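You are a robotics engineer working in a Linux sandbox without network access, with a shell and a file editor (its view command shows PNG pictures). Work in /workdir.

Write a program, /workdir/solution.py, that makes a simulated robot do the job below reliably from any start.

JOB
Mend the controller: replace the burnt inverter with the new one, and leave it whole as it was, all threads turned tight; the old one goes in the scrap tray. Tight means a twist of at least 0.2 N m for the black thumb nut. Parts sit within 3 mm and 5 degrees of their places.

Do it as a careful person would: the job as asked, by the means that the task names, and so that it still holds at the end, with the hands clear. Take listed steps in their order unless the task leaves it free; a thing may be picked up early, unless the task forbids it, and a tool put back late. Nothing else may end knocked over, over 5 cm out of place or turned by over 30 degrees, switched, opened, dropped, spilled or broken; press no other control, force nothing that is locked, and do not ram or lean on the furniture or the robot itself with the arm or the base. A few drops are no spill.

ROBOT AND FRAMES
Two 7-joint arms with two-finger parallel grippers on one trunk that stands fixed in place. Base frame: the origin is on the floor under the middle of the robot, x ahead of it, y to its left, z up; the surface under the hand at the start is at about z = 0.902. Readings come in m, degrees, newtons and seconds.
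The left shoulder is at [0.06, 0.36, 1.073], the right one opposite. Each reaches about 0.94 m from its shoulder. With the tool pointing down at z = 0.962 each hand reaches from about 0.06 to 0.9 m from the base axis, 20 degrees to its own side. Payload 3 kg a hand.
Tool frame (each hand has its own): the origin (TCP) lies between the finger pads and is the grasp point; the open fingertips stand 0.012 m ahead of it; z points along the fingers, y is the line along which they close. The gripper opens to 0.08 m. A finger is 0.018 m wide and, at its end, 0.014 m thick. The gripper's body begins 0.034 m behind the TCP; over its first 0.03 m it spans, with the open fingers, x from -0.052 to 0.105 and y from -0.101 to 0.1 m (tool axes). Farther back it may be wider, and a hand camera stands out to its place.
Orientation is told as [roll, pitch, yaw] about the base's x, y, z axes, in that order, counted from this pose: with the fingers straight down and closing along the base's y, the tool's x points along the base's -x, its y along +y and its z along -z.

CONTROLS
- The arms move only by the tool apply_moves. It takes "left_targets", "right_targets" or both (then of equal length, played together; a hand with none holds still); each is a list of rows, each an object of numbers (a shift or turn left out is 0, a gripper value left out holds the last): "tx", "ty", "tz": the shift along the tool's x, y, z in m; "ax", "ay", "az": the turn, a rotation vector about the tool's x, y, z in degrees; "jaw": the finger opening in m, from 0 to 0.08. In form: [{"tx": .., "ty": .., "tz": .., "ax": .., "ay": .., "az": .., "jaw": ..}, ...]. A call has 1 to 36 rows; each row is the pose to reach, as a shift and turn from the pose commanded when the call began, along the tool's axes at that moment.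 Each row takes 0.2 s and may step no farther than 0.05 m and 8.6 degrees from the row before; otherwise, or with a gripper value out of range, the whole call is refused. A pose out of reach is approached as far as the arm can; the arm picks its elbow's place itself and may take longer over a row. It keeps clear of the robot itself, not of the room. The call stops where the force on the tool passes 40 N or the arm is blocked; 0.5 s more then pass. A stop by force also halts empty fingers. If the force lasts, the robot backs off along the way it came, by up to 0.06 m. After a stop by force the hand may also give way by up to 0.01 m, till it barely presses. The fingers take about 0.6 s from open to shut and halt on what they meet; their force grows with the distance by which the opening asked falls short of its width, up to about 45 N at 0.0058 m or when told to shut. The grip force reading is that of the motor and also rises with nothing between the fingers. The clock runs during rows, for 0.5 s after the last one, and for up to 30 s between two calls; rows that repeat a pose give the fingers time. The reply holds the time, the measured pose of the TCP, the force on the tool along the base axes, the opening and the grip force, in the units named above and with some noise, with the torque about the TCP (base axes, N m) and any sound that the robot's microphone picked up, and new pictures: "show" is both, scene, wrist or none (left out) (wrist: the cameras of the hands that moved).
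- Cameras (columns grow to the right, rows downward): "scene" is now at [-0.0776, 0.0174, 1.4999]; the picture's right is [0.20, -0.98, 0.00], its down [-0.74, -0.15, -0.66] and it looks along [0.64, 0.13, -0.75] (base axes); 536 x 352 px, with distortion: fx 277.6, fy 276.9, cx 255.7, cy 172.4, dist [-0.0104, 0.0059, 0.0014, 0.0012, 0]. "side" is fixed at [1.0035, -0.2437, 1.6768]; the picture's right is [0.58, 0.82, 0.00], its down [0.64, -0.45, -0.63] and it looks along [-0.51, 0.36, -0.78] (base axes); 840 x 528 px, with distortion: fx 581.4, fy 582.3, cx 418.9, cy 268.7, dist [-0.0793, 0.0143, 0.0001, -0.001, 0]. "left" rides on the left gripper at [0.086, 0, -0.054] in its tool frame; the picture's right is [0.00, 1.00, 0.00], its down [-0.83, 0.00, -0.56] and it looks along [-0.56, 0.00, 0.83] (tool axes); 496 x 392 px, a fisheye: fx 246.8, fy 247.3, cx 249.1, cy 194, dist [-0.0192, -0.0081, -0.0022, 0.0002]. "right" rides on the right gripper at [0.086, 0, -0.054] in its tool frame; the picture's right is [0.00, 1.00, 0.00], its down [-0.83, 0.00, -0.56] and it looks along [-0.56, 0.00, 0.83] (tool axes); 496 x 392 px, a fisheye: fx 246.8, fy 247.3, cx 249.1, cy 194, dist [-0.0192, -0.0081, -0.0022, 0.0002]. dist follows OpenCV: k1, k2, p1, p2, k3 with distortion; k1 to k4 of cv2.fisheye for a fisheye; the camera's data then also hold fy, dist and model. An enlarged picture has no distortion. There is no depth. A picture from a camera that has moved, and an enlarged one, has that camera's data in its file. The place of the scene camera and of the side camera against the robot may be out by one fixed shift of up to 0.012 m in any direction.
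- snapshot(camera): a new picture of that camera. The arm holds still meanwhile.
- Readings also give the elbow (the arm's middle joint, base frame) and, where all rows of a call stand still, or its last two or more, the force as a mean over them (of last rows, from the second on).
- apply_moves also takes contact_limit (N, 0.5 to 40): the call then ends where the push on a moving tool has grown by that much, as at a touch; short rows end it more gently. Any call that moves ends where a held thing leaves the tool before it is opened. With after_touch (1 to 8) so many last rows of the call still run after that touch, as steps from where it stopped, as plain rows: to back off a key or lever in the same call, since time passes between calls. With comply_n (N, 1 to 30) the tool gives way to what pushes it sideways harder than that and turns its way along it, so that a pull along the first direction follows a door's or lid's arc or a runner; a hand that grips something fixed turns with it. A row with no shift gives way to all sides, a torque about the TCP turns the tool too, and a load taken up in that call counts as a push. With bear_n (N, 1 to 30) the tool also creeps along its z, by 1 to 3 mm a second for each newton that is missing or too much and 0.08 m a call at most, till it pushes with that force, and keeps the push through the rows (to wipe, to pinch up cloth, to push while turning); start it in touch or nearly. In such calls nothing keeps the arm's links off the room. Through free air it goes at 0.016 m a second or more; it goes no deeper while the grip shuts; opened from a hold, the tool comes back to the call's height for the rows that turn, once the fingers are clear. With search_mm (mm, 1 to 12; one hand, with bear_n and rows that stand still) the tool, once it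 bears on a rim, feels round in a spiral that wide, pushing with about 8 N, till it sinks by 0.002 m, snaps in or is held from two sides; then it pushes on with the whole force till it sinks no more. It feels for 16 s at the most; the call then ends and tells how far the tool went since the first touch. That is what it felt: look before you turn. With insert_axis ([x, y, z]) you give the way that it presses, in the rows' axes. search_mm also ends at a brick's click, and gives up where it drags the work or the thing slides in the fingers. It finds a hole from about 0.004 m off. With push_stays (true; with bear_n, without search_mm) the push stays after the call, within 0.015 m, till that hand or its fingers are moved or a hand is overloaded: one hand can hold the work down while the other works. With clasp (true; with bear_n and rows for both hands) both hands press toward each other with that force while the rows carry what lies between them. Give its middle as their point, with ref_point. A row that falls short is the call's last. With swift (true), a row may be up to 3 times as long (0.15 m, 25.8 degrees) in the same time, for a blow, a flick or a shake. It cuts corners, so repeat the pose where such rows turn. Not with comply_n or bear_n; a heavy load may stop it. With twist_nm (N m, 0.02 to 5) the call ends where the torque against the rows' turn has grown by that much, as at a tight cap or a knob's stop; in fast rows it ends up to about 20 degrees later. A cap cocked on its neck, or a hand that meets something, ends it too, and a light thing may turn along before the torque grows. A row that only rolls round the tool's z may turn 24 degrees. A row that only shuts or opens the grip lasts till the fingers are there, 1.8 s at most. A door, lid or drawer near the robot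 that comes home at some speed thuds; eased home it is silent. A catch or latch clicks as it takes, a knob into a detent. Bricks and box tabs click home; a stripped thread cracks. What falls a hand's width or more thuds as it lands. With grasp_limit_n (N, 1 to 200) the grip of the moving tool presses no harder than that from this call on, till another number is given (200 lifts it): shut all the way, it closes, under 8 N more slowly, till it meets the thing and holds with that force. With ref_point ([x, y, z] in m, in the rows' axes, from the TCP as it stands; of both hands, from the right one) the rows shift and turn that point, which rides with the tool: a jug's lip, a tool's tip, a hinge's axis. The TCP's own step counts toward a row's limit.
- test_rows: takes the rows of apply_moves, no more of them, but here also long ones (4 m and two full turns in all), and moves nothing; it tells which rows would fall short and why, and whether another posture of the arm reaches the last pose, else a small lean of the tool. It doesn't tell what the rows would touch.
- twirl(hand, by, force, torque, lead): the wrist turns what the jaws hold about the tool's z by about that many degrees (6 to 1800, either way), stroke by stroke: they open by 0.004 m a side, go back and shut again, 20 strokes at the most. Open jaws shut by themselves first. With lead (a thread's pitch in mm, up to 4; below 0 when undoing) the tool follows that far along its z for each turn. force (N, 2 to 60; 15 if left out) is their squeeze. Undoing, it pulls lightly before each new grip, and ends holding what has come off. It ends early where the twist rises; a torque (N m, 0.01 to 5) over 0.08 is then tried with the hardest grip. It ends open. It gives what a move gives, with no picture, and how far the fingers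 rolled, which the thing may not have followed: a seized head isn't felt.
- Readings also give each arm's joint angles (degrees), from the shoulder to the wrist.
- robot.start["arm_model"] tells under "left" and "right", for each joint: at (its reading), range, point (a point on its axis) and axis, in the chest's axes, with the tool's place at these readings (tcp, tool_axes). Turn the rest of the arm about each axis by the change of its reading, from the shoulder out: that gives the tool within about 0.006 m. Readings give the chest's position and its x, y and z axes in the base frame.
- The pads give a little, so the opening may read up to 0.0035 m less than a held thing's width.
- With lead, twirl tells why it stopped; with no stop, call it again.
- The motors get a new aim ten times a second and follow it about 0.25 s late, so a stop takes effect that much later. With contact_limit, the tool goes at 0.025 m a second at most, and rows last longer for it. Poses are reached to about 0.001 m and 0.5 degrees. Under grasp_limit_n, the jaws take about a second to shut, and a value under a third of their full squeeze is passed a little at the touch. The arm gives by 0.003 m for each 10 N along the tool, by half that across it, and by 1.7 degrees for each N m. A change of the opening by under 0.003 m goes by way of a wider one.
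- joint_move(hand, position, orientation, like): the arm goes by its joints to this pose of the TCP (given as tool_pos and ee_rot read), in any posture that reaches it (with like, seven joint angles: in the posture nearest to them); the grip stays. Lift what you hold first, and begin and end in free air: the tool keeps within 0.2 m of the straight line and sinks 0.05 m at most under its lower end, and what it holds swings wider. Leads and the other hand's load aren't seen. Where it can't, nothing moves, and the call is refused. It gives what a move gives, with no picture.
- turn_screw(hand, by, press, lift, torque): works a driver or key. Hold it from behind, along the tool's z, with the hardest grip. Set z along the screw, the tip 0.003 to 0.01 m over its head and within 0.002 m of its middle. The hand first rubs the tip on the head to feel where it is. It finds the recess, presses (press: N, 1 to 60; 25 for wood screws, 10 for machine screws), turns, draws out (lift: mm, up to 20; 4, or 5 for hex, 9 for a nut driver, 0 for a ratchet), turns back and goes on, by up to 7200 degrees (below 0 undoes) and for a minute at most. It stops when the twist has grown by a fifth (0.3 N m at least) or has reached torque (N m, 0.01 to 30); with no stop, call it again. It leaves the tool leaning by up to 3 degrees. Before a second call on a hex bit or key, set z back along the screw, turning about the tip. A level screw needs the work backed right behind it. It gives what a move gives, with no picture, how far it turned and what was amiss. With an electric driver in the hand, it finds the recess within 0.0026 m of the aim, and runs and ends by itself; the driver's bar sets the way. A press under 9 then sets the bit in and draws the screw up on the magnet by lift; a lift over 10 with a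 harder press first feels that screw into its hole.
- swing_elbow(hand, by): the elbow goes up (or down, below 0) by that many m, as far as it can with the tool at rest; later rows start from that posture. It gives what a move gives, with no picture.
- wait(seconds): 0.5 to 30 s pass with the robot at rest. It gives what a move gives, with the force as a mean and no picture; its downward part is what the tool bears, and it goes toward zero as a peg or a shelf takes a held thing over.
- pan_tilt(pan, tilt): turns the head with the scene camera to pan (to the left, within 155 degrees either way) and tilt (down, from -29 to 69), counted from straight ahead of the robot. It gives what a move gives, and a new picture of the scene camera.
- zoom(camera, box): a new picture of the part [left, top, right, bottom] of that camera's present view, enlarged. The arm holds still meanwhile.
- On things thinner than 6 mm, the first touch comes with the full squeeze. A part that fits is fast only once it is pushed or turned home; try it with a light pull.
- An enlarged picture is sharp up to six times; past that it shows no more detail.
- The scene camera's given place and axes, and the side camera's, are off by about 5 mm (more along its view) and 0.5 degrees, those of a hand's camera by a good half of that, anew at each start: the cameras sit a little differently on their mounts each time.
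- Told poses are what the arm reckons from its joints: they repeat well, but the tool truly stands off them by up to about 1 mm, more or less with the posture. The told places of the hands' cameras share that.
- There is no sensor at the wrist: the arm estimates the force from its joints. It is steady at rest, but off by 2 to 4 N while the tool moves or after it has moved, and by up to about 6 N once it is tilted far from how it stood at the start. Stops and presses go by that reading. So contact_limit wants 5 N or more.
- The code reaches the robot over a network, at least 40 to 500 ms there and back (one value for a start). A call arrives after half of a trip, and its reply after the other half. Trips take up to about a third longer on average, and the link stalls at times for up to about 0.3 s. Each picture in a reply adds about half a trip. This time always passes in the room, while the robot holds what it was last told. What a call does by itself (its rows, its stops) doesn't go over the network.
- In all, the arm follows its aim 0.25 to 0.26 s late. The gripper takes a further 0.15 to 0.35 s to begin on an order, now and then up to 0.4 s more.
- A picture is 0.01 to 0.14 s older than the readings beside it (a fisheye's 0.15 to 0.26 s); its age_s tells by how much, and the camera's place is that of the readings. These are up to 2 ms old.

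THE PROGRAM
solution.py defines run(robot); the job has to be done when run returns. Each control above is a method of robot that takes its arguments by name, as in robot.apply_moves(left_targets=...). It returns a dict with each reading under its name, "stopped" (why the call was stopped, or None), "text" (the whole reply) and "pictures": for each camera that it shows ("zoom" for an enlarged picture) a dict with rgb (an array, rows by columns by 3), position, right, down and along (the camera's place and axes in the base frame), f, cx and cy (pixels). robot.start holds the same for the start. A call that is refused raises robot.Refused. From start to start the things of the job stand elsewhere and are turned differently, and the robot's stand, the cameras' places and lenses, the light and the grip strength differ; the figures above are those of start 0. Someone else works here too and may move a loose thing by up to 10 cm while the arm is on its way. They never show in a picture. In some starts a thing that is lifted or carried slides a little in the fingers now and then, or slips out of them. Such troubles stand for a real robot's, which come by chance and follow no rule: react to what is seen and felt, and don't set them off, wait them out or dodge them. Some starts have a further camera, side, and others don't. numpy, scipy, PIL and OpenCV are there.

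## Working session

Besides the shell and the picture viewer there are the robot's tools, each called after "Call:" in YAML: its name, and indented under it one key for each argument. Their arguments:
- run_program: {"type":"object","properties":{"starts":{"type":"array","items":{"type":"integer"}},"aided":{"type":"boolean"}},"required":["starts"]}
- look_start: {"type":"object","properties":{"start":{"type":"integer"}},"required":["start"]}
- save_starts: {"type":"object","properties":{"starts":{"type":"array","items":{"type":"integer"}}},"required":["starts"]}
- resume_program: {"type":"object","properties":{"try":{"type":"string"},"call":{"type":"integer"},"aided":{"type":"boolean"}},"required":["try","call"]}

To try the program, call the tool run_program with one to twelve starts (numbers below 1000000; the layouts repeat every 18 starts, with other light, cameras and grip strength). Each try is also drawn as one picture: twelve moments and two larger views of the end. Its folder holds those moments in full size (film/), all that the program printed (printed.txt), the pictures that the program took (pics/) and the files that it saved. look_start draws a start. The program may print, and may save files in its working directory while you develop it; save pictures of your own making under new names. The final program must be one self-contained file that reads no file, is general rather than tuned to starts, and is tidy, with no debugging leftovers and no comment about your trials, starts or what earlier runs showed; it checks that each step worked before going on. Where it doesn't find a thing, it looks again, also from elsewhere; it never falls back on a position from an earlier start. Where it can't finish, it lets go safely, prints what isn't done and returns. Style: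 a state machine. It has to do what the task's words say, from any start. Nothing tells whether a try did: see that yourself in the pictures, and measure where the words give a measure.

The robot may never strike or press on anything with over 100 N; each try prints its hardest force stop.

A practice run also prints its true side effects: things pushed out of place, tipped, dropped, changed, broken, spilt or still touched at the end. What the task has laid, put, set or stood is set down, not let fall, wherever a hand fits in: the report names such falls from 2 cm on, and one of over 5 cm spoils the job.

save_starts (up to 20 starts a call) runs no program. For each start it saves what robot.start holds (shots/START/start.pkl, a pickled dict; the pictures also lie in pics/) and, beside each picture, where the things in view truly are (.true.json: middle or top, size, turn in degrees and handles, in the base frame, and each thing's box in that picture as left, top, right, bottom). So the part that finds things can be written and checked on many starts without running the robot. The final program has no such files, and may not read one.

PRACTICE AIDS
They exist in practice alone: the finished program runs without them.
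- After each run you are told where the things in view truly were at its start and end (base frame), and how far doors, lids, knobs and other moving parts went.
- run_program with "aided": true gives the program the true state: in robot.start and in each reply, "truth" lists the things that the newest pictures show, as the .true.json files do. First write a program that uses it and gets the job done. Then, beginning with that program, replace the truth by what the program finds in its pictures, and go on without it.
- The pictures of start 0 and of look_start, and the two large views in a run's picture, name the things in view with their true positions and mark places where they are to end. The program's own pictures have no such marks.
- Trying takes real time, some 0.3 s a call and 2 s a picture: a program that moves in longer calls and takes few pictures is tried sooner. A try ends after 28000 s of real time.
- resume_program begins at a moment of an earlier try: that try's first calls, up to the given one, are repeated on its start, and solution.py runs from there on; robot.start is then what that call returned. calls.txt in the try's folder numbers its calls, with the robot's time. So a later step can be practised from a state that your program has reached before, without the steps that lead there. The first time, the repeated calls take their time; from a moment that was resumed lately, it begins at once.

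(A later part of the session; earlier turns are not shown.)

View /workdir/v/m_side0.png

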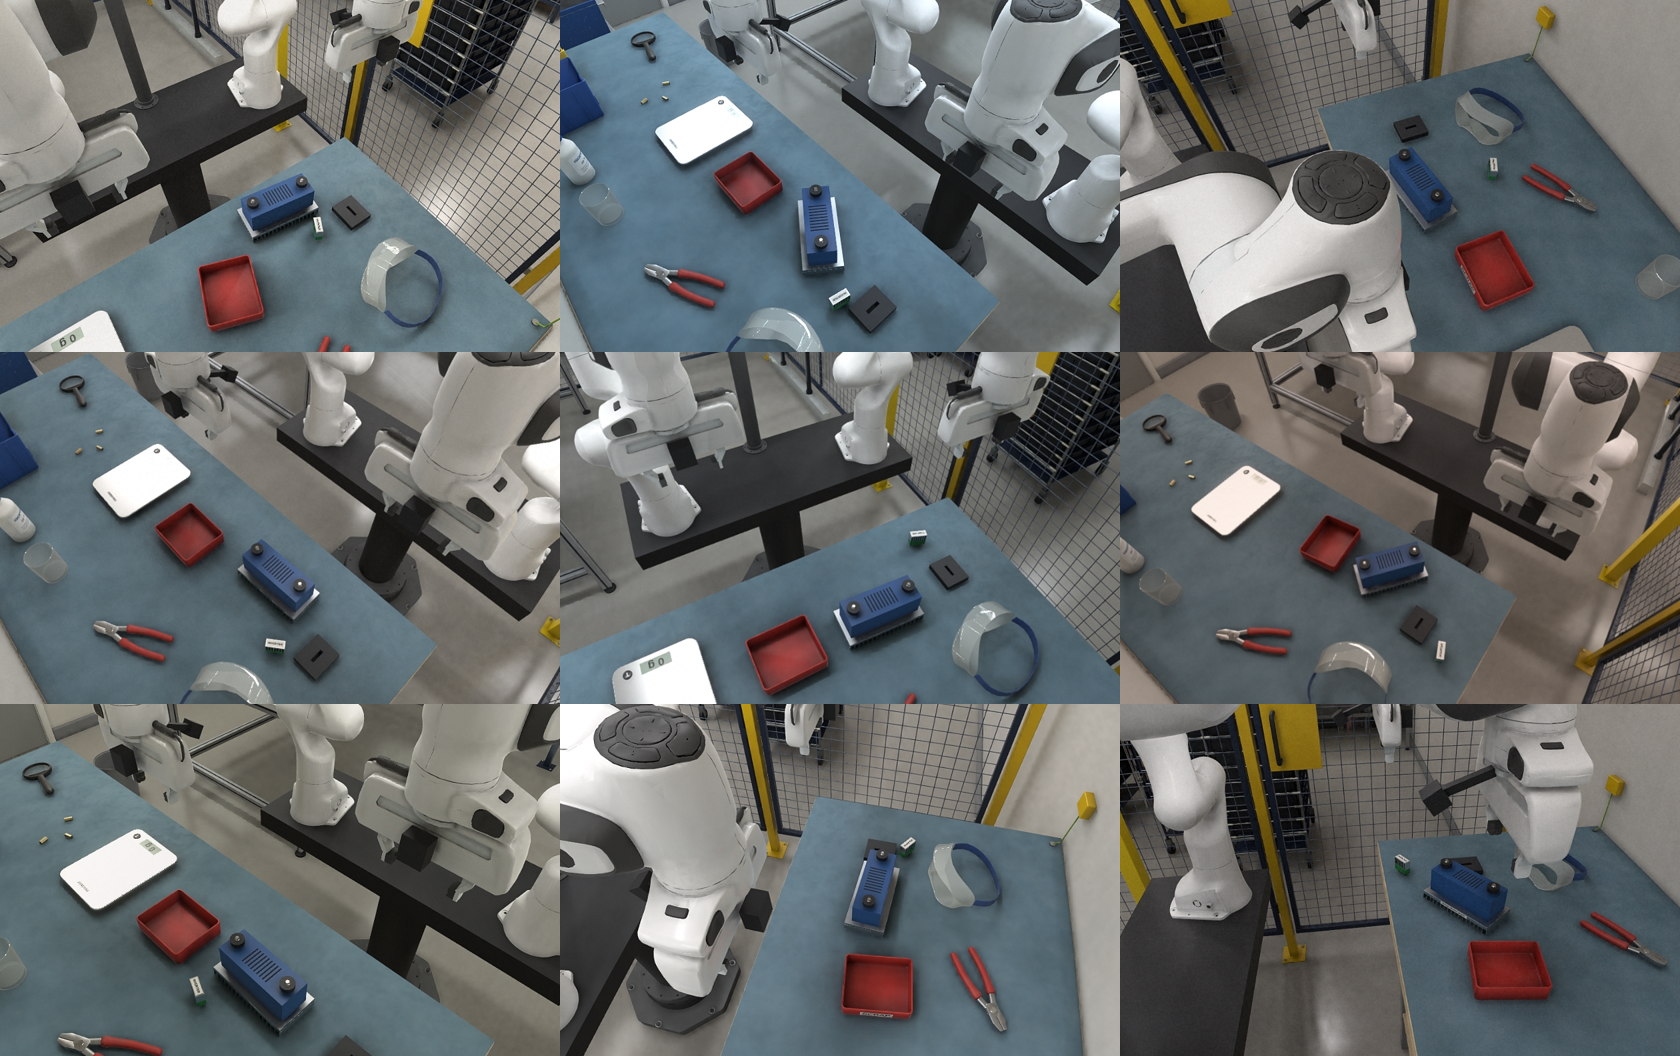

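View /workdir/v/m_side1.png

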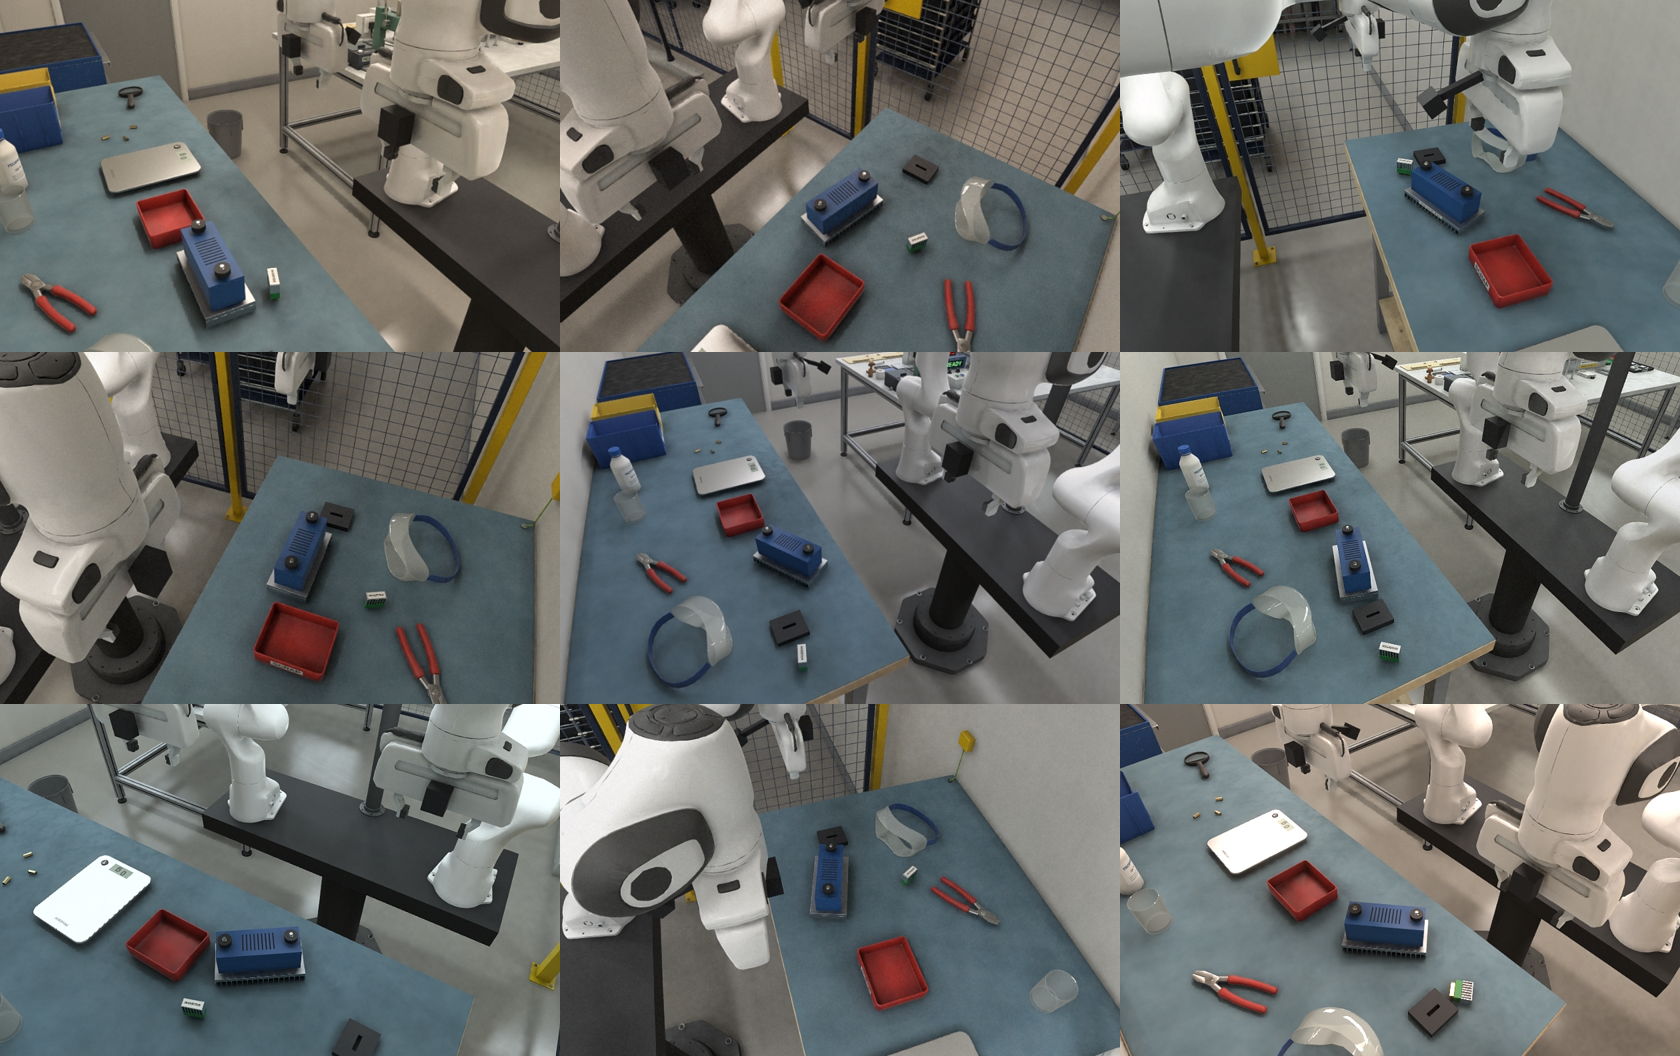

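```bash
cd /workdir; cat > lib0.py <<'E'
import numpy as np, cv2, pickle
from scipy.spatial.transform import Rotation as Rot
R0=np.diag([-1.,1,-1])
def rot(rpy): return Rot.from_euler('xyz',rpy,degrees=True).as_matrix()@R0
def rpy(R): return Rot.from_matrix(R@R0.T).as_euler('xyz',degrees=True)
def down(yaw,pitch=0): return rot([0,pitch,yaw])
class Arm:
    def __init__(s,robot,hand):
        s.r=robot; s.h=hand; s.last=robot.start
    @property
    def p(s): return np.array(s.last[s.h+'_tool_pos'])
    @property
    def R(s): return rot(s.last[s.h+'_ee_rot'])
    def say(s,tag=''):
        l=s.last;h=s.h
        print(tag,'t',l['time_s'],l[h+'_tool_pos'],l[h+'_ee_rot'],'F',l[h+'_wrist_force'],'M',l[h+'_moment'],'w',l[h+'_width'],'g',l[h+'_grasp_force'],'q',l[h+'_joint angles'],'STOP' if l['stopped'] else '',l['stopped'] or '')
    def rows(s,rows,**k):
        s.last=s.r.apply_moves(**{s.h+'_targets':rows},**k); return s.last
    def go(s,p,R=None,jaw=None,step=0.04,hold=0,**k):
        R=s.R if R is None else R
        d=s.R.T@(np.array(p)-s.p); a=Rot.from_matrix(s.R.T@R).as_rotvec(degrees=True)
        n=int(max(1,np.ceil(np.linalg.norm(d)/step),np.ceil(np.linalg.norm(a)/8)))
        rows=[]
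        for i in list(range(1,n+1))+[n]*hold:
            r=dict(zip(['tx','ty','tz','ax','ay','az'],map(float,np.r_[d,a]*i/n)))
            if jaw is not None: r['jaw']=jaw
            rows.append(r)
        return s.rows(rows,**k)
    def jaw(s,w,**k): return s.rows([{'jaw':w}],**k)
    def call(s,name,**k):
        s.last=getattr(s.r,name)(**k); return s.last
def things(rep):
    return rep.get('truth')
E
cat lib0.py > solution.py; cat >> solution.py <<'E'
def run(robot):
    print(robot.start['truth'])
    print([a for a in dir(robot) if not a.startswith('_')])
    T={t['name']:t for t in robot.start['truth']}
    L=Arm(robot,'left')
    c=np.array(T['inverter']['centre']); y=T['inverter']['yaw']
    def look(c,yaw,dist,pitch=0,half=60):
        R=down(yaw,pitch)
        al=R@np.array([-.56,0,.83]); cam=c-al*dist
        p=cam-R@np.array([.086,0,-.054])
        L.go(p,R,hold=1,show='wrist'); L.say('look')
        z=robot.zoom(camera='left',box=[249-half,194-half,249+half,194+half])
        print({k:(v if k!='rgb' else v.shape) for k,v in z['pictures']['zoom'].items()}, z['text'])
    for yw in (60,0,-45,-100):
        look(c,yw,0.22,half=45)
    print(L.last['text'])
    c=np.array(T['motor controller base']['centre'])
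    for yw in (-98,-8):
        look(c,yw,0.22,half=110)
E
```

```text
(no output)
```

Call:
run_program:
  starts: [0,17]
  aided: true

```text
start 0: the program ran to its end; ended at 15 s after 12 calls; force stops 0; side effects: none; picture: runs/002_start0/film.png
truly, at the start (base frame, m): motor controller base middle [0.6, 0.05, 0.95], turned -98.0 degrees; inverter middle [0.696, 0.091, 0.923], turned -119.0 degrees; blue controller cover middle [0.6, 0.05, 0.953], turned -98.0 degrees; black thumb nut middle [0.608, 0.11, 0.987], turned -98.0 degrees; black thumb nut middle [0.592, -0.009, 0.987], turned -98.0 degrees; scrap top [0.707, -0.143, 0.906], turned 160.0 degrees; spares holder middle [0.7, 0.19, 0.909], turned -90.0 degrees; scrap tray middle [0.707, -0.143, 0.919], turned 160.0 degrees; parts scale middle [0.698, -0.45, 0.911], turned -90.0 degrees; parts scale tare button middle [0.612, -0.505, 0.921], slid to -0.0 (shut 0.0, open 0.002); safety goggles middle [0.898, 0.15, 0.939], turned -70.0 degrees
truly, at the end (base frame, m): motor controller base middle [0.6, 0.05, 0.95], turned -98.0 degrees; inverter middle [0.696, 0.091, 0.923], turned -119.0 degrees; blue controller cover middle [0.6, 0.05, 0.953], turned -98.0 degrees; black thumb nut middle [0.608, 0.11, 0.987], turned -98.0 degrees; black thumb nut middle [0.592, -0.009, 0.987], turned -98.0 degrees; scrap top [0.707, -0.143, 0.906], turned 160.0 degrees; spares holder middle [0.7, 0.19, 0.909], turned -90.0 degrees; scrap tray middle [0.707, -0.143, 0.919], turned 160.0 degrees; safety goggles middle [0.898, 0.15, 0.939], turned -70.0 degrees; left rework bench drawer middle [0.696, -0.071, 0.778], slid to 0.0 (shut 0.0, open 0.415); parts scale middle [0.698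, -0.45, 0.911], turned -90.0 degrees; parts scale tare button middle [0.612, -0.505, 0.921], slid to -0.0 (shut 0.0, open 0.002); pliers middle [0.942, -0.105, 0.91], turned -60.0 degrees
truly, parts that move: parts scale tare button slides from 0 (shut) to 2 (open) mm: -0 at the start, -0 to -0 on the way, -0 at the end; left rework bench drawer slides from 0 (shut) to 415 (open) mm: 0 at the start, 0 to 0 on the way, 0 at the end
.5, 21.0, 21.1, 94.6, -7.9, 65.9, -18.7]  
{'position': array([0.6086, 0.1788, 1.1067]), 'right': array([ 0.7089,  0.7053, -0.0025]), 'down': array([ 0.5829, -0.584 ,  0.5649]), 'along': array([ 0.3969, -0.4019, -0.8251]), 'f': 1327.4, 'cx': 248.2, 'cy': 247.8, 'age_s': 0.169, 'rgb': (496, 496, 3)} 5.38 times; it has an f, cx and cy of its own
look t 9.7 [0.7023, 0.1279, 1.0506] [-0.3, 0.0, -100.1] F [0.0, -0.5, 0.9] M [0.01, -0.07, -0.02] w 0.08 g 0.0 q [-1.9, 27.5, 27.2, 86.4, -13.0, 69.5, -72.8]  
{'position': array([0.717 , 0.2127, 1.1057]), 'right': array([ 0.9848, -0.1736, -0.0044]), 'down': array([-0.141 , -0.8147,  0.5626]), 'along': array([-0.1012, -0.5534, -0.8267]), 'f': 1327.4, 'cx': 248.2, 'cy': 247.8, 'age_s': 0.154, 'rgb': (496, 496, 3)} 5.38 times; it has an f, cx and cy of its own
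time_s: 9.7
left_tool_pos: [0.7023, 0.1279, 1.0506]
left_ee_rot: [-0.3, 0.0, -100.1]
left_wrist_force: [0.0, -0.5, 0.9]
left_moment: [0.01, -0.07, -0.02]
left_width: 0.08
left_grasp_force: 0.0
left_joint angles: [-1.9, 27.5, 27.2, 86.4, -13.0, 69.5, -72.8]
left_elbow: [0.2721, 0.329, 1.3191]
right_tool_pos: [0.6378, -0.2842, 1.2577]
right_ee_rot: [0.0, 0.1, 0.0]
right_wrist_force: [-2.3, -0.1, 2.5]
right_moment: [-0.08, -0.05, -0.05]
right_width: 0.08
right_grasp_force: 0.0
right_joint angles: [4.7, 5.4, 3.0, 84.3, -0.3, 90.4, 7.7]
right_elbow: [0.171, -0.3469, 1.3798]
left joints allow a turn about the tool's z of: [150.0, -200.0]
chest position: [-0.0002, 0.0, 1.0728]
chest axes: [[1.0, 0.0, 0.0], [0.0, 1.0, 0.0], [0.0, 0.0, 1.0]]
head pan, tilt: [11.4, 48.9]
look t 11.4 [0.605, 0.0864, 1.0789] [0.2, -0.2, -97.9] F [-1.2, 1.6, 1.0] M [-0.12, -0.21, -0.1] w 0.08 g 0.1 q [-2.0, 11.7, 30.8, 104.2, -6.5, 65.5, -66.9]  
{'position': array([0.616 , 0.1721, 1.1335]), 'right': array([ 0.9907, -0.1362,  0.0047]), 'down': array([-0.115 , -0.8165,  0.5658]), 'along': array([-0.0732, -0.561 , -0.8246]), 'f': 475.2, 'cx': 248.1, 'cy': 247.8, 'age_s': 0.18, 'rgb': (496, 496, 3)} 1.93 times; it has an f, cx and cy of its own
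look t 14.9 [0.5628, 0.0551, 1.0783] [-0.1, -0.1, -7.9] F [-0.4, 0.5, -1.1] M [0.0, -0.02, -0.18] w 0.08 g 0.0 q [6.7, 7.2, 25.6, 109.2, -3.4, 64.2, 25.7]  
{'position': array([0.4769, 0.0672, 1.1334]), 'right': array([ 0.138 ,  0.9905, -0.0032]), 'down': array([ 0.8181, -0.1122,  0.564 ]), 'along': array([ 0.5583, -0.0804, -0.8258]), 'f': 475.2, 'cx': 248.1, 'cy': 247.8, 'age_s': 0.172, 'rgb': (496, 496, 3)} 1.93 times; it has an f, cx and cy of its own

start 17: the program ran to its end; ended at 18 s after 12 calls; force stops 0; side effects: none; picture: runs/002_start17/film.png
truly, at the start (base frame, m): motor controller base middle [0.652, 0.008, 0.95], turned -49.0 degrees; inverter middle [0.632, 0.197, 0.91], turned -46.0 degrees; blue controller cover middle [0.652, 0.008, 0.953], turned -49.0 degrees; black thumb nut middle [0.612, 0.053, 0.987], turned -49.0 degrees; black thumb nut middle [0.691, -0.037, 0.987], turned -49.0 degrees; scrap top [0.71, -0.215, 0.906], turned -90.0 degrees; scrap tray middle [0.71, -0.215, 0.919], turned -90.0 degrees; spares holder middle [0.7, 0.19, 0.909], turned -90.0 degrees; parts scale middle [0.698, -0.45, 0.911], turned -90.0 degrees; parts scale tare button middle [0.612, -0.505, 0.921], slid to -0.0 (shut 0.0, open 0.002); safety goggles middle [0.898, 0.15, 0.939], turned -70.0 degrees; left rework bench drawer middle [0.696, -0.071, 0.778], slid to 0.0 (shut 0.0, open 0.415); pliers middle [0.942, -0.105, 0.91], turned -60.0 degrees
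truly, at the end (base frame, m): motor controller base middle [0.652, 0.008, 0.95], turned -49.0 degrees; inverter middle [0.632, 0.197, 0.91], turned -46.0 degrees; blue controller cover middle [0.652, 0.008, 0.953], turned -49.0 degrees; black thumb nut middle [0.612, 0.053, 0.987], turned -49.0 degrees; black thumb nut middle [0.691, -0.037, 0.987], turned -49.0 degrees; scrap top [0.71, -0.215, 0.906], turned -90.0 degrees; spares holder middle [0.7, 0.19, 0.909], turned -90.0 degrees; scrap tray middle [0.71, -0.215, 0.919], turned -90.0 degrees; safety goggles middle [0.898, 0.15, 0.939], turned -70.0 degrees; left rework bench drawer middle [0.696, -0.071, 0.778], slid to 0.0 (shut 0.0, open 0.415); parts scale middle [0.698, -0.45, 0.911], turned -90.0 degrees; parts scale tare button middle [0.612, -0.505, 0.921], slid to -0.0 (shut 0.0, open 0.002); pliers middle [0.942, -0.105, 0.91], turned -60.0 degrees
truly, parts that move: parts scale tare button slides from 0 (shut) to 2 (open) mm: -0 at the start, -0 to -0 on the way, -0 at the end; left rework bench drawer slides from 0 (shut) to 415 (open) mm: 0 at the start, 0 to 0 on the way, 0 at the end
.5, 11.1, 118.0, -0.9, 57.7, -30.3]  
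{'position': array([0.5445, 0.2844, 1.0933]), 'right': array([ 0.7068,  0.7074, -0.0023]), 'down': array([ 0.5856, -0.5834,  0.5627]), 'along': array([ 0.3967, -0.3992, -0.8267]), 'f': 1327.4, 'cx': 248.2, 'cy': 247.8, 'age_s': 0.222, 'rgb': (496, 496, 3)} 5.38 times; it has an f, cx and cy of its own
look t 11.0 [0.6381, 0.2329, 1.0377] [-0.2, 0.1, -99.6] F [-0.6, -1.5, 1.7] M [0.11, -0.08, 0.05] w 0.08 g 0.0 q [0.0, 9.6, 13.0, 111.5, -2.6, 59.4, -85.5]  
{'position': array([0.6523, 0.3175, 1.0928]), 'right': array([ 0.9859, -0.1675, -0.0028]), 'down': array([-0.137 , -0.8159,  0.5618]), 'along': array([-0.0963, -0.5535, -0.8273]), 'f': 1327.4, 'cx': 248.2, 'cy': 247.8, 'age_s': 0.226, 'rgb': (496, 496, 3)} 5.38 times; it has an f, cx and cy of its own
time_s: 11.0
left_tool_pos: [0.6381, 0.2329, 1.0377]
left_ee_rot: [-0.2, 0.1, -99.6]
left_wrist_force: [-0.6, -1.5, 1.7]
left_moment: [0.11, -0.08, 0.05]
left_width: 0.08
left_grasp_force: 0.0
left_joint angles: [0.0, 9.6, 13.0, 111.5, -2.6, 59.4, -85.5]
left_elbow: [0.1921, 0.341, 1.371]
right_tool_pos: [0.6043, -0.2534, 1.1542]
right_ee_rot: [0.0, 0.0, 0.0]
right_wrist_force: [0.8, -0.5, 0.8]
right_moment: [0.02, 0.13, 0.03]
right_width: 0.08
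right_grasp_force: 0.0
right_joint angles: [6.3, -1.4, 4.7, 107.8, 0.1, 73.5, 11.0]
right_elbow: [0.1329, -0.345, 1.3911]
left joints allow a turn about the tool's z of: [120.0, -200.0]
chest position: [0.0001, -0.0001, 1.0731]
chest axes: [[1.0, 0.0, 0.0], [0.0, 1.0, 0.0], [0.0, 0.0, 1.0]]
head pan, tilt: [0.5, 38.4]
look t 13.5 [0.6562, 0.0454, 1.0797] [0.1, -0.1, -98.4] F [-1.7, 0.9, 0.7] M [-0.06, -0.18, -0.08] w 0.08 g 0.0 q [12.8, 23.2, 18.4, 86.9, -7.4, 71.0, -66.2]  
{'position': array([0.6683, 0.1304, 1.1339]), 'right': array([ 0.9892, -0.1463,  0.0027]), 'down': array([-0.1222, -0.8157,  0.5654]), 'along': array([-0.0805, -0.5597, -0.8248]), 'f': 475.2, 'cx': 248.1, 'cy': 247.8, 'age_s': 0.232, 'rgb': (496, 496, 3)} 1.93 times; it has an f, cx and cy of its own
look t 17.3 [0.6154, 0.0126, 1.0784] [0.0, -0.3, -7.9] F [-0.6, -0.4, 2.8] M [0.1, -0.21, -0.06] w 0.08 g 0.0 q [24.3, 18.7, 9.0, 92.7, -3.3, 68.6, 26.2]  
{'position': array([0.5295, 0.0242, 1.1325]), 'right': array([ 1.387e-01,  9.904e-01, -1.000e-04]), 'down': array([ 0.8158, -0.1142,  0.5669]), 'along': array([ 0.5614, -0.0787, -0.8238]), 'f': 475.2, 'cx': 248.1, 'cy': 247.8, 'age_s': 0.241, 'rgb': (496, 496, 3)} 1.93 times; it has an f, cx and cy of its own
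```

```bash
cd /workdir; ls runs/002_start0 runs/002_start0/pics runs/002_start0/film; head -c 2500 runs/002_start0/printed.txt | tail -c 1200; cat runs/002_start0/calls.txt | cut -c1-200; cat > mont.py <<'E'
import sys
from PIL import Image, ImageDraw
out=sys.argv[1]; cols=int(sys.argv[2]); w=int(sys.argv[3]); fs=sys.argv[4:]
ims=[Image.open(f).convert('RGB') for f in fs]
h=max(int(i.height*w/i.width) for i in ims)
M=Image.new('RGB',(w*cols,h*((len(ims)+cols-1)//cols)))
for k,i in enumerate(ims):
    j=i.resize((w,int(i.height*w/i.width)),Image.LANCZOS); ImageDraw.Draw(j).text((2,2),'/'.join(fs[k].split('/')[-3:]).replace('pics/',''),fill=(255,255,0))
    M.paste(j,(w*(k%cols),h*(k//cols)))
M.save(out)
E
python mont.py v/a.png 3 496 runs/002_start0/pics/*zoom*.png;python mont.py v/b.png 3 496 runs/002_start17/pics/*zoom*.png
```

```text
runs/002_start0:
calls.txt
film
film.png
pics
printed.txt
solution.py

runs/002_start0/film:
00_0s.png
01_0s.png
02_5s.png
03_5s.png
04_5s.png
05_5s.png
06_11s.png
07_11s.png
08_11s.png
09_11s.png
10_15s.png
11_15s.png

runs/002_start0/pics:
000_left.json
000_left.png
000_right.json
000_right.png
000_scene.json
000_scene.png
000_side.json
000_side.png
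001_left.json
001_left.png
002_zoom.json
002_zoom.png
003_left.json
003_left.png
005_zoom.json
005_zoom.png
006_left.json
006_left.png
007_zoom.json
007_zoom.png
008_left.json
008_left.png
009_zoom.json
009_zoom.png
010_left.json
010_left.png
012_zoom.json
012_zoom.png
013_left.json
013_left.png
014_zoom.json
014_zoom.png
, -0.505, 0.921], 'handles': [[0.612, -0.505, 0.923]], 'moves': 'slides', 'axis': [0.0, 0.0, -1.0], 'now': -0.0, 'shut_open': [0.0, 0.002]}, {'name': 'safety goggles', 'centre': [0.898, 0.15, 0.939], 'size': [0.164, 0.159, 0.076], 'yaw': -70.0, 'tilt': 1, 'foot_top_z': [0.901, 0.978]}]
['Refused', 'start']
look t 2.4 [0.6772, 0.0582, 1.0509] [0.0, 0.0, 60.3] F [-0.3, 0.6, -0.4] M [0.02, -0.15, -0.13] w 0.08 g 0.0 q [18.6, 26.0, 9.3, 85.8, -4.3, 68.6, 88.8]  
{'position': array([ 0.6339, -0.0158,  1.1057]), 'right': array([-0.8683,  0.496 , -0.0025]), 'down': array([0.4091, 0.7193, 0.5616]), 'along': array([ 0.2803,  0.4866, -0.8275]), 'f': 1327.4, 'cx': 248.2, 'cy': 247.8, 'age_s': 0.185, 'rgb': (496, 496, 3)} 5.38 times; it has an f, cx and cy of its own
look t 5.0 [0.6594, 0.0917, 1.052] [0.3, -0.1, -0.2] F [-0.6, -0.8, 0.1] M [0.21, -0.18, -0.08] w 0.08 g 0.0 q [10.0, 20.6, 16.5, 94.5, -6.6, 65.9, 27.9]  
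{'position': array([0.5726, 0.092 , 1.1068]), 'right': array([0.0025, 1.    , 0.0034]), 'down': array([ 0.8256, -0.004 ,  0.5642]), 'along': array([ 0.5641,  0.0014, -0.8256]), 'f': 1327.4, 'cx': 248.2, 'cy': 247.8, 'age_s': 0.16, 'rgb': (496, 496, 3)} 5.38 times; it has an f, 1 2.4 s apply_moves
2 2.5 s zoom
3 5.0 s apply_moves
4 5.2 s zoom
5 7.2 s apply_moves
6 7.4 s zoom
7 9.7 s apply_moves
8 9.8 s zoom
9 11.4 s apply_moves
10 11.6 s zoom
11 14.9 s apply_moves
12 15.0 s zoom
```

View /workdir/v/a.png

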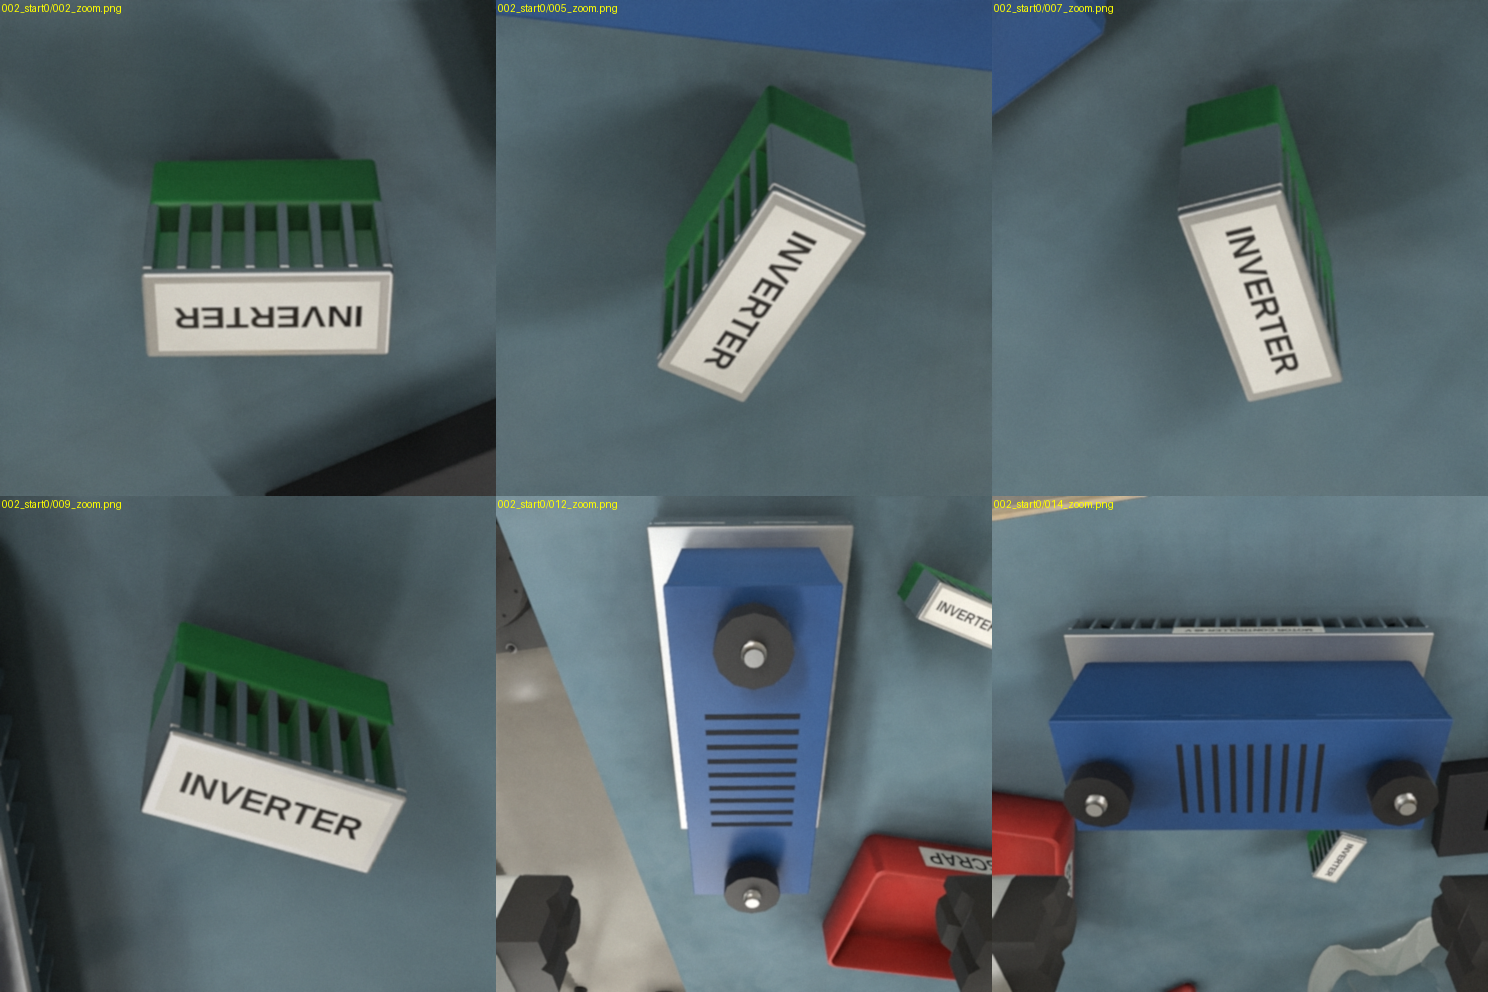

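View /workdir/v/b.png

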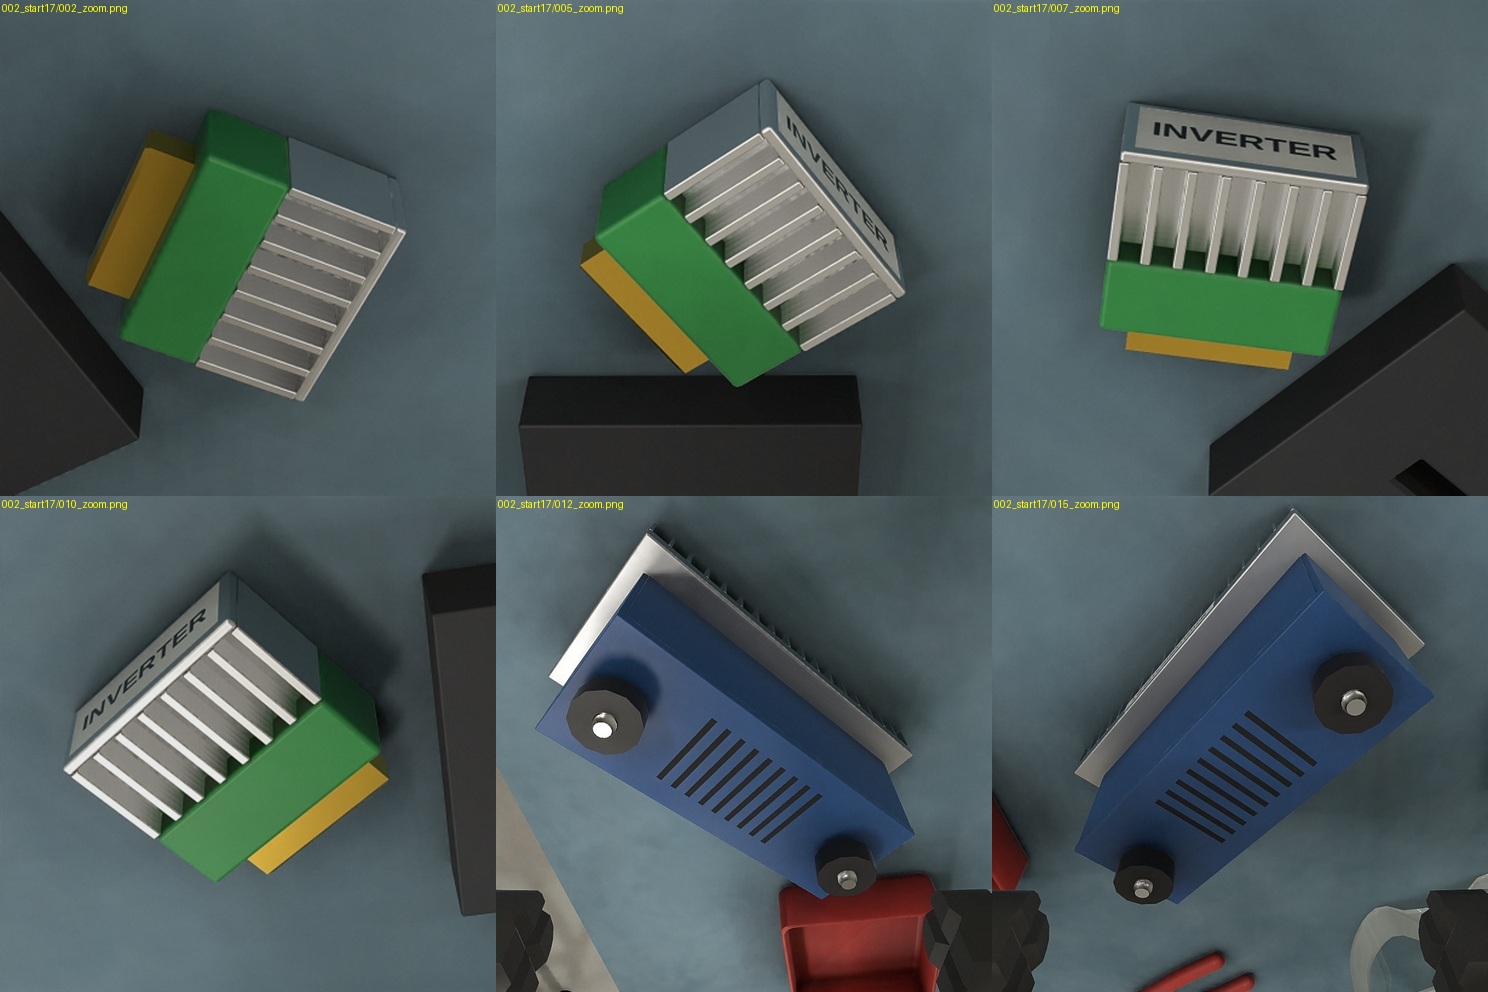

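```bash
cd /workdir; cat lib0.py > solution.py; cat >> solution.py <<'E'
def tr(rep,names=('nut','base','inverter','cover')):
    for t in rep.get('truth') or []:
        if any(n in t['name'] for n in names): print('    ',t['name'],t.get('centre'),t.get('yaw'),t.get('tilt'),t.get('size'))
def extra(rep):
    print('   >>',[l for l in rep['text'].split('\n') if not l.startswith(('left_','right_','chest','head','time_s'))])
def run(robot):
    T={t['name']:t for t in robot.start['truth']}
    nuts=[t for t in robot.start['truth'] if 'nut' in t['name']]
    L=Arm(robot,'left')
    c=np.array(nuts[0]['centre'])
    L.go(c+[0,0,.06],down(0),jaw=.045,hold=1); L.say()
    L.go(c+[0,0,.008],down(0),step=.015,hold=1,show='wrist'); L.say(); extra(L.last)
    for i in range(4):
        L.call('twirl',hand='left',by=-720,lead=-1.25,force=15); L.say('twirl'); extra(L.last)
        z=robot.zoom(camera='left',box=[189,230,309,350]); tr(z)
E
```

```text
(no output)
```

Call:
run_program:
  starts: [0]
  aided: true

```text
start 0: the program ran to its end; ended at 218 s after 10 calls; force stops 0; side effects: mc nut0 is still touched; picture: runs/003_start0/film.png
truly, at the start (base frame, m): motor controller base middle [0.6, 0.05, 0.95], turned -98.0 degrees; inverter middle [0.696, 0.091, 0.923], turned -119.0 degrees; blue controller cover middle [0.6, 0.05, 0.953], turned -98.0 degrees; black thumb nut middle [0.608, 0.11, 0.987], turned -98.0 degrees; black thumb nut middle [0.592, -0.009, 0.987], turned -98.0 degrees; scrap top [0.707, -0.143, 0.906], turned 160.0 degrees; spares holder middle [0.7, 0.19, 0.909], turned -90.0 degrees; scrap tray middle [0.707, -0.143, 0.919], turned 160.0 degrees; parts scale middle [0.698, -0.45, 0.911], turned -90.0 degrees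; parts scale tare button middle [0.612, -0.505, 0.921], slid to -0.0 (shut 0.0, open 0.002); safety goggles middle [0.898, 0.15, 0.939], turned -70.0 degrees
truly, at the end (base frame, m): motor controller base middle [0.6, 0.051, 0.95], turned -98.0 degrees; inverter middle [0.696, 0.091, 0.923], turned -119.0 degrees; blue controller cover middle [0.6, 0.051, 0.953], turned -98.0 degrees; black thumb nut middle [0.608, 0.11, 1.0], turned 141.0 degrees; black thumb nut middle [0.593, -0.009, 0.987], turned -98.0 degrees; scrap top [0.707, -0.143, 0.906], turned 160.0 degrees; spares holder middle [0.7, 0.19, 0.909], turned -90.0 degrees; safety goggles middle [0.898, 0.15, 0.939], turned -70.0 degrees; scrap tray middle [0.707, -0.143, 0.919], turned 160.0 degrees; left rework bench drawer middle [0.696, -0.071, 0.778], slid to 0.0 (shut 0.0, open 0.415); parts scale middle [0.698, -0.45, 0.911], turned -90.0 degrees; pliers middle [0.942, -0.105, 0.91], turned -60.0 degrees; parts scale tare button middle [0.612, -0.505, 0.921], slid to -0.0 (shut 0.0, open 0.002)
truly, parts that move: parts scale tare button slides from 0 (shut) to 2 (open) mm: -0 at the start, -0 to -0 on the way, -0 at the end; left rework bench drawer slides from 0 (shut) to 415 (open) mm: 0 at the start, 0 to 0 on the way, 0 at the end
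 112.1, -3.7, 54.2, 27.0]  
   >> ["left joints allow a turn about the tool's z of: [270.0, -90.0]"]
twirl t 68.4 [0.6095, 0.1104, 0.9975] [-0.7, -0.7, 0.8] F [-1.7, -0.8, 0.0] M [0.09, -0.04, -0.21] w 0.04 g 0.1 q [14.9, 13.4, 10.0, 112.7, -2.5, 53.1, 26.8]  
   >> ['fingers rolled: -720.0', 'strokes: 5']
     motor controller base [0.601, 0.05, 0.95] -98.0 0 [0.17, 0.084, 0.096]
     inverter [0.696, 0.091, 0.923] -119.0 0 [0.016, 0.038, 0.042]
     blue controller cover [0.601, 0.05, 0.953] -98.0 0 [0.154, 0.058, 0.054]
     black thumb nut [0.609, 0.11, 0.989] -99.0 0 [0.026, 0.026, 0.014]
     black thumb nut [0.593, -0.009, 0.987] -98.0 0 [0.026, 0.026, 0.014]
twirl t 133.8 [0.6077, 0.1106, 0.9995] [-0.2, -1.3, 1.8] F [-1.5, 0.7, 0.2] M [-0.04, -0.18, 0.01] w 0.0398 g 0.0 q [15.8, 12.8, 9.2, 113.3, -3.1, 52.8, 28.4]  
   >> ['fingers rolled: -720.0', 'strokes: 5']
     motor controller base [0.6, 0.051, 0.95] -97.0 0 [0.17, 0.084, 0.096]
     inverter [0.696, 0.091, 0.923] -119.0 0 [0.016, 0.038, 0.042]
     blue controller cover [0.6, 0.051, 0.953] -97.0 0 [0.154, 0.058, 0.054]
     black thumb nut [0.608, 0.11, 0.992] -112.0 0 [0.026, 0.026, 0.014]
     black thumb nut [0.592, -0.009, 0.987] -97.0 0 [0.026, 0.026, 0.014]
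twirl t 197.7 [0.6081, 0.1106, 1.0021] [0.6, -2.2, 2.5] F [-0.3, 0.2, -0.2] M [0.01, 0.01, 0.09] w 0.0377 g 0.0 q [16.3, 12.5, 8.9, 113.3, -4.4, 52.7, 30.2]  
   >> ['fingers rolled: -720.0', 'strokes: 5']
     motor controller base [0.6, 0.051, 0.95] -98.0 0 [0.17, 0.084, 0.096]
     inverter [0.696, 0.091, 0.923] -119.0 0 [0.016, 0.038, 0.042]
     blue controller cover [0.6, 0.051, 0.953] -98.0 0 [0.154, 0.058, 0.054]
     black thumb nut [0.608, 0.11, 0.994] -110.0 0 [0.026, 0.026, 0.014]
     black thumb nut [0.593, -0.009, 0.987] -98.0 0 [0.026, 0.026, 0.014]
twirl t 217.4 [0.6082, 0.1108, 1.0076] [-1.6, -1.1, 73.0] F [-0.9, -1.0, 0.3] M [0.16, -0.11, -0.08] w 0.0238 g 12.9 q [22.3, 12.1, 2.5, 112.8, -2.2, 53.7, 99.1] STOP it has come off its thread and is still held
   >> ['fingers rolled: -250.0', 'strokes: 2', 'stopped: it has come off its thread and is still held']
     motor controller base [0.6, 0.051, 0.95] -98.0 0 [0.17, 0.084, 0.096]
     inverter [0.696, 0.091, 0.923] -119.0 0 [0.016, 0.038, 0.042]
     blue controller cover [0.6, 0.051, 0.953] -98.0 0 [0.154, 0.058, 0.054]
     black thumb nut [0.608, 0.11, 1.0] 141.0 4 [0.026, 0.026, 0.014]
     black thumb nut [0.593, -0.009, 0.987] -98.0 0 [0.026, 0.026, 0.014]
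```

```bash
cd /workdir; cat runs/003_start0/printed.txt | head -4; python mont.py v/a.png 3 496 runs/003_start0/pics/00[1-9]*.png
```

```text
 t 2.0 [0.6075, 0.1094, 1.0464] [0.1, 0.0, 0.0] F [-0.6, 0.2, 0.5] M [-0.01, -0.09, -0.14] w 0.045 g 0.1 q [12.7, 10.8, 12.6, 108.7, -2.7, 60.9, 26.5]  
 t 3.6 [0.6085, 0.1104, 0.9949] [0.0, 0.0, 0.1] F [-0.2, -0.6, 0.4] M [0.19, -0.17, 0.02] w 0.045 g 0.1 q [12.9, 14.0, 12.2, 112.1, -3.7, 54.2, 27.0]  
   >> ["left joints allow a turn about the tool's z of: [270.0, -90.0]"]
twirl t 68.4 [0.6095, 0.1104, 0.9975] [-0.7, -0.7, 0.8] F [-1.7, -0.8, 0.0] M [0.09, -0.04, -0.21] w 0.04 g 0.1 q [14.9, 13.4, 10.0, 112.7, -2.5, 53.1, 26.8]  
```

View /workdir/v/a.png

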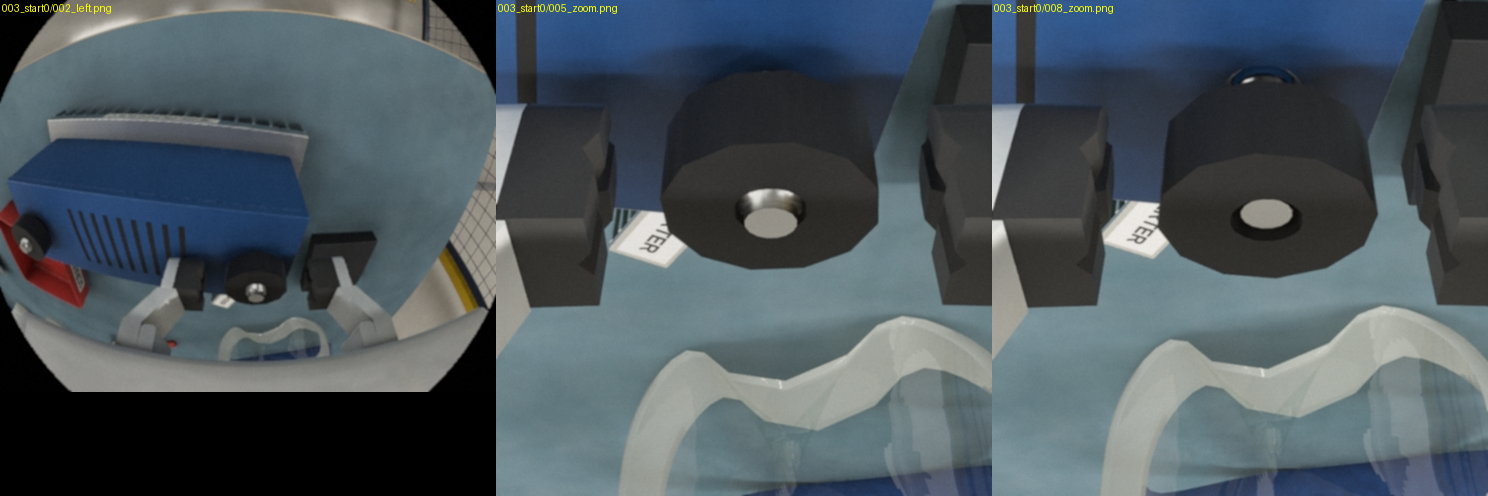

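```bash
cd /workdir; cat >> lib0.py <<'E'
def tr(rep,names=('nut','base','inverter','cover')):
    for t in rep.get('truth') or []:
        if any(n in t['name'] for n in names): print('    ',t['name'],t.get('centre',t.get('top')),t.get('yaw'),t.get('tilt'))
def extra(rep):
    print('   >>',[l for l in rep['text'].split('\n') if not l.startswith(('left_','right_','chest','head','time_s'))])
def look(L,c,yaw,dist,pitch=0,half=60):
    R=down(yaw,pitch)
    al=R@np.array([-.56,0,.83]); cam=np.array(c)-al*dist
    p=cam-R@np.array([.086,0,-.054])
    L.go(p,R,hold=1)
    return L.r.zoom(camera=L.h,box=[249-half,194-half,249+half,194+half])
E
cat lib0.py > solution.py; cat >> solution.py <<'E'
import time
def run(robot):
    L=Arm(robot,'left'); t0=time.time()
    L.go(L.p+[0,0,.04],step=.01); L.say('up')
    L.go([.53,.25,1.03],down(0),hold=1); L.say()
    z=robot.zoom(camera='left',box=[189,230,309,350]); tr(z,['nut'])
    L.go([.53,.25,.93],down(0),hold=1); L.say()
    L.go([.53,.25,.912],down(0),contact_limit=6,step=.003); L.say('set')
    L.jaw(.045); L.go(L.p+[0,0,.13]);
    c=np.array([0.593,-0.009,.987])
    L.go(c+[0,0,.06],down(-170),jaw=.045,hold=1); L.say(); extra(L.last)
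    L.go(c+[0,0,.008],down(-170),step=.015,hold=1); L.say(); extra(L.last)
    print('real',time.time()-t0)
    for i in range(11):
        L.rows([{'jaw':0}],grasp_limit_n=15,comply_n=2); L.say('shut')
        L.rows([{'az':-24.*k,'tz':-.00125*24*k/360} for k in range(1,11)]); L.say('turned'); extra(L.last)
        if i>=8:
            z0=L.p[2]
            L.rows([{'tz':-.001*k} for k in range(1,6)],contact_limit=5); L.say('pull')
            if not L.last['stopped']: break
            L.go([L.p[0],L.p[1],z0])
        L.rows([{'jaw':.036}]+[{'az':24.*k} for k in range(1,11)]); L.say('back')
        if i%3==0: z=robot.zoom(camera='left',box=[189,230,309,350]); tr(z,['nut','base'])
    print('real',time.time()-t0)
    L.go(L.p+[0,0,.04],step=.01); L.say('up')
    L.go([.53,.2,1.03],down(0),hold=1); L.say()
    z=robot.zoom(camera='left',box=[189,230,309,350]); tr(z)
E
```

```text
(no output)
```

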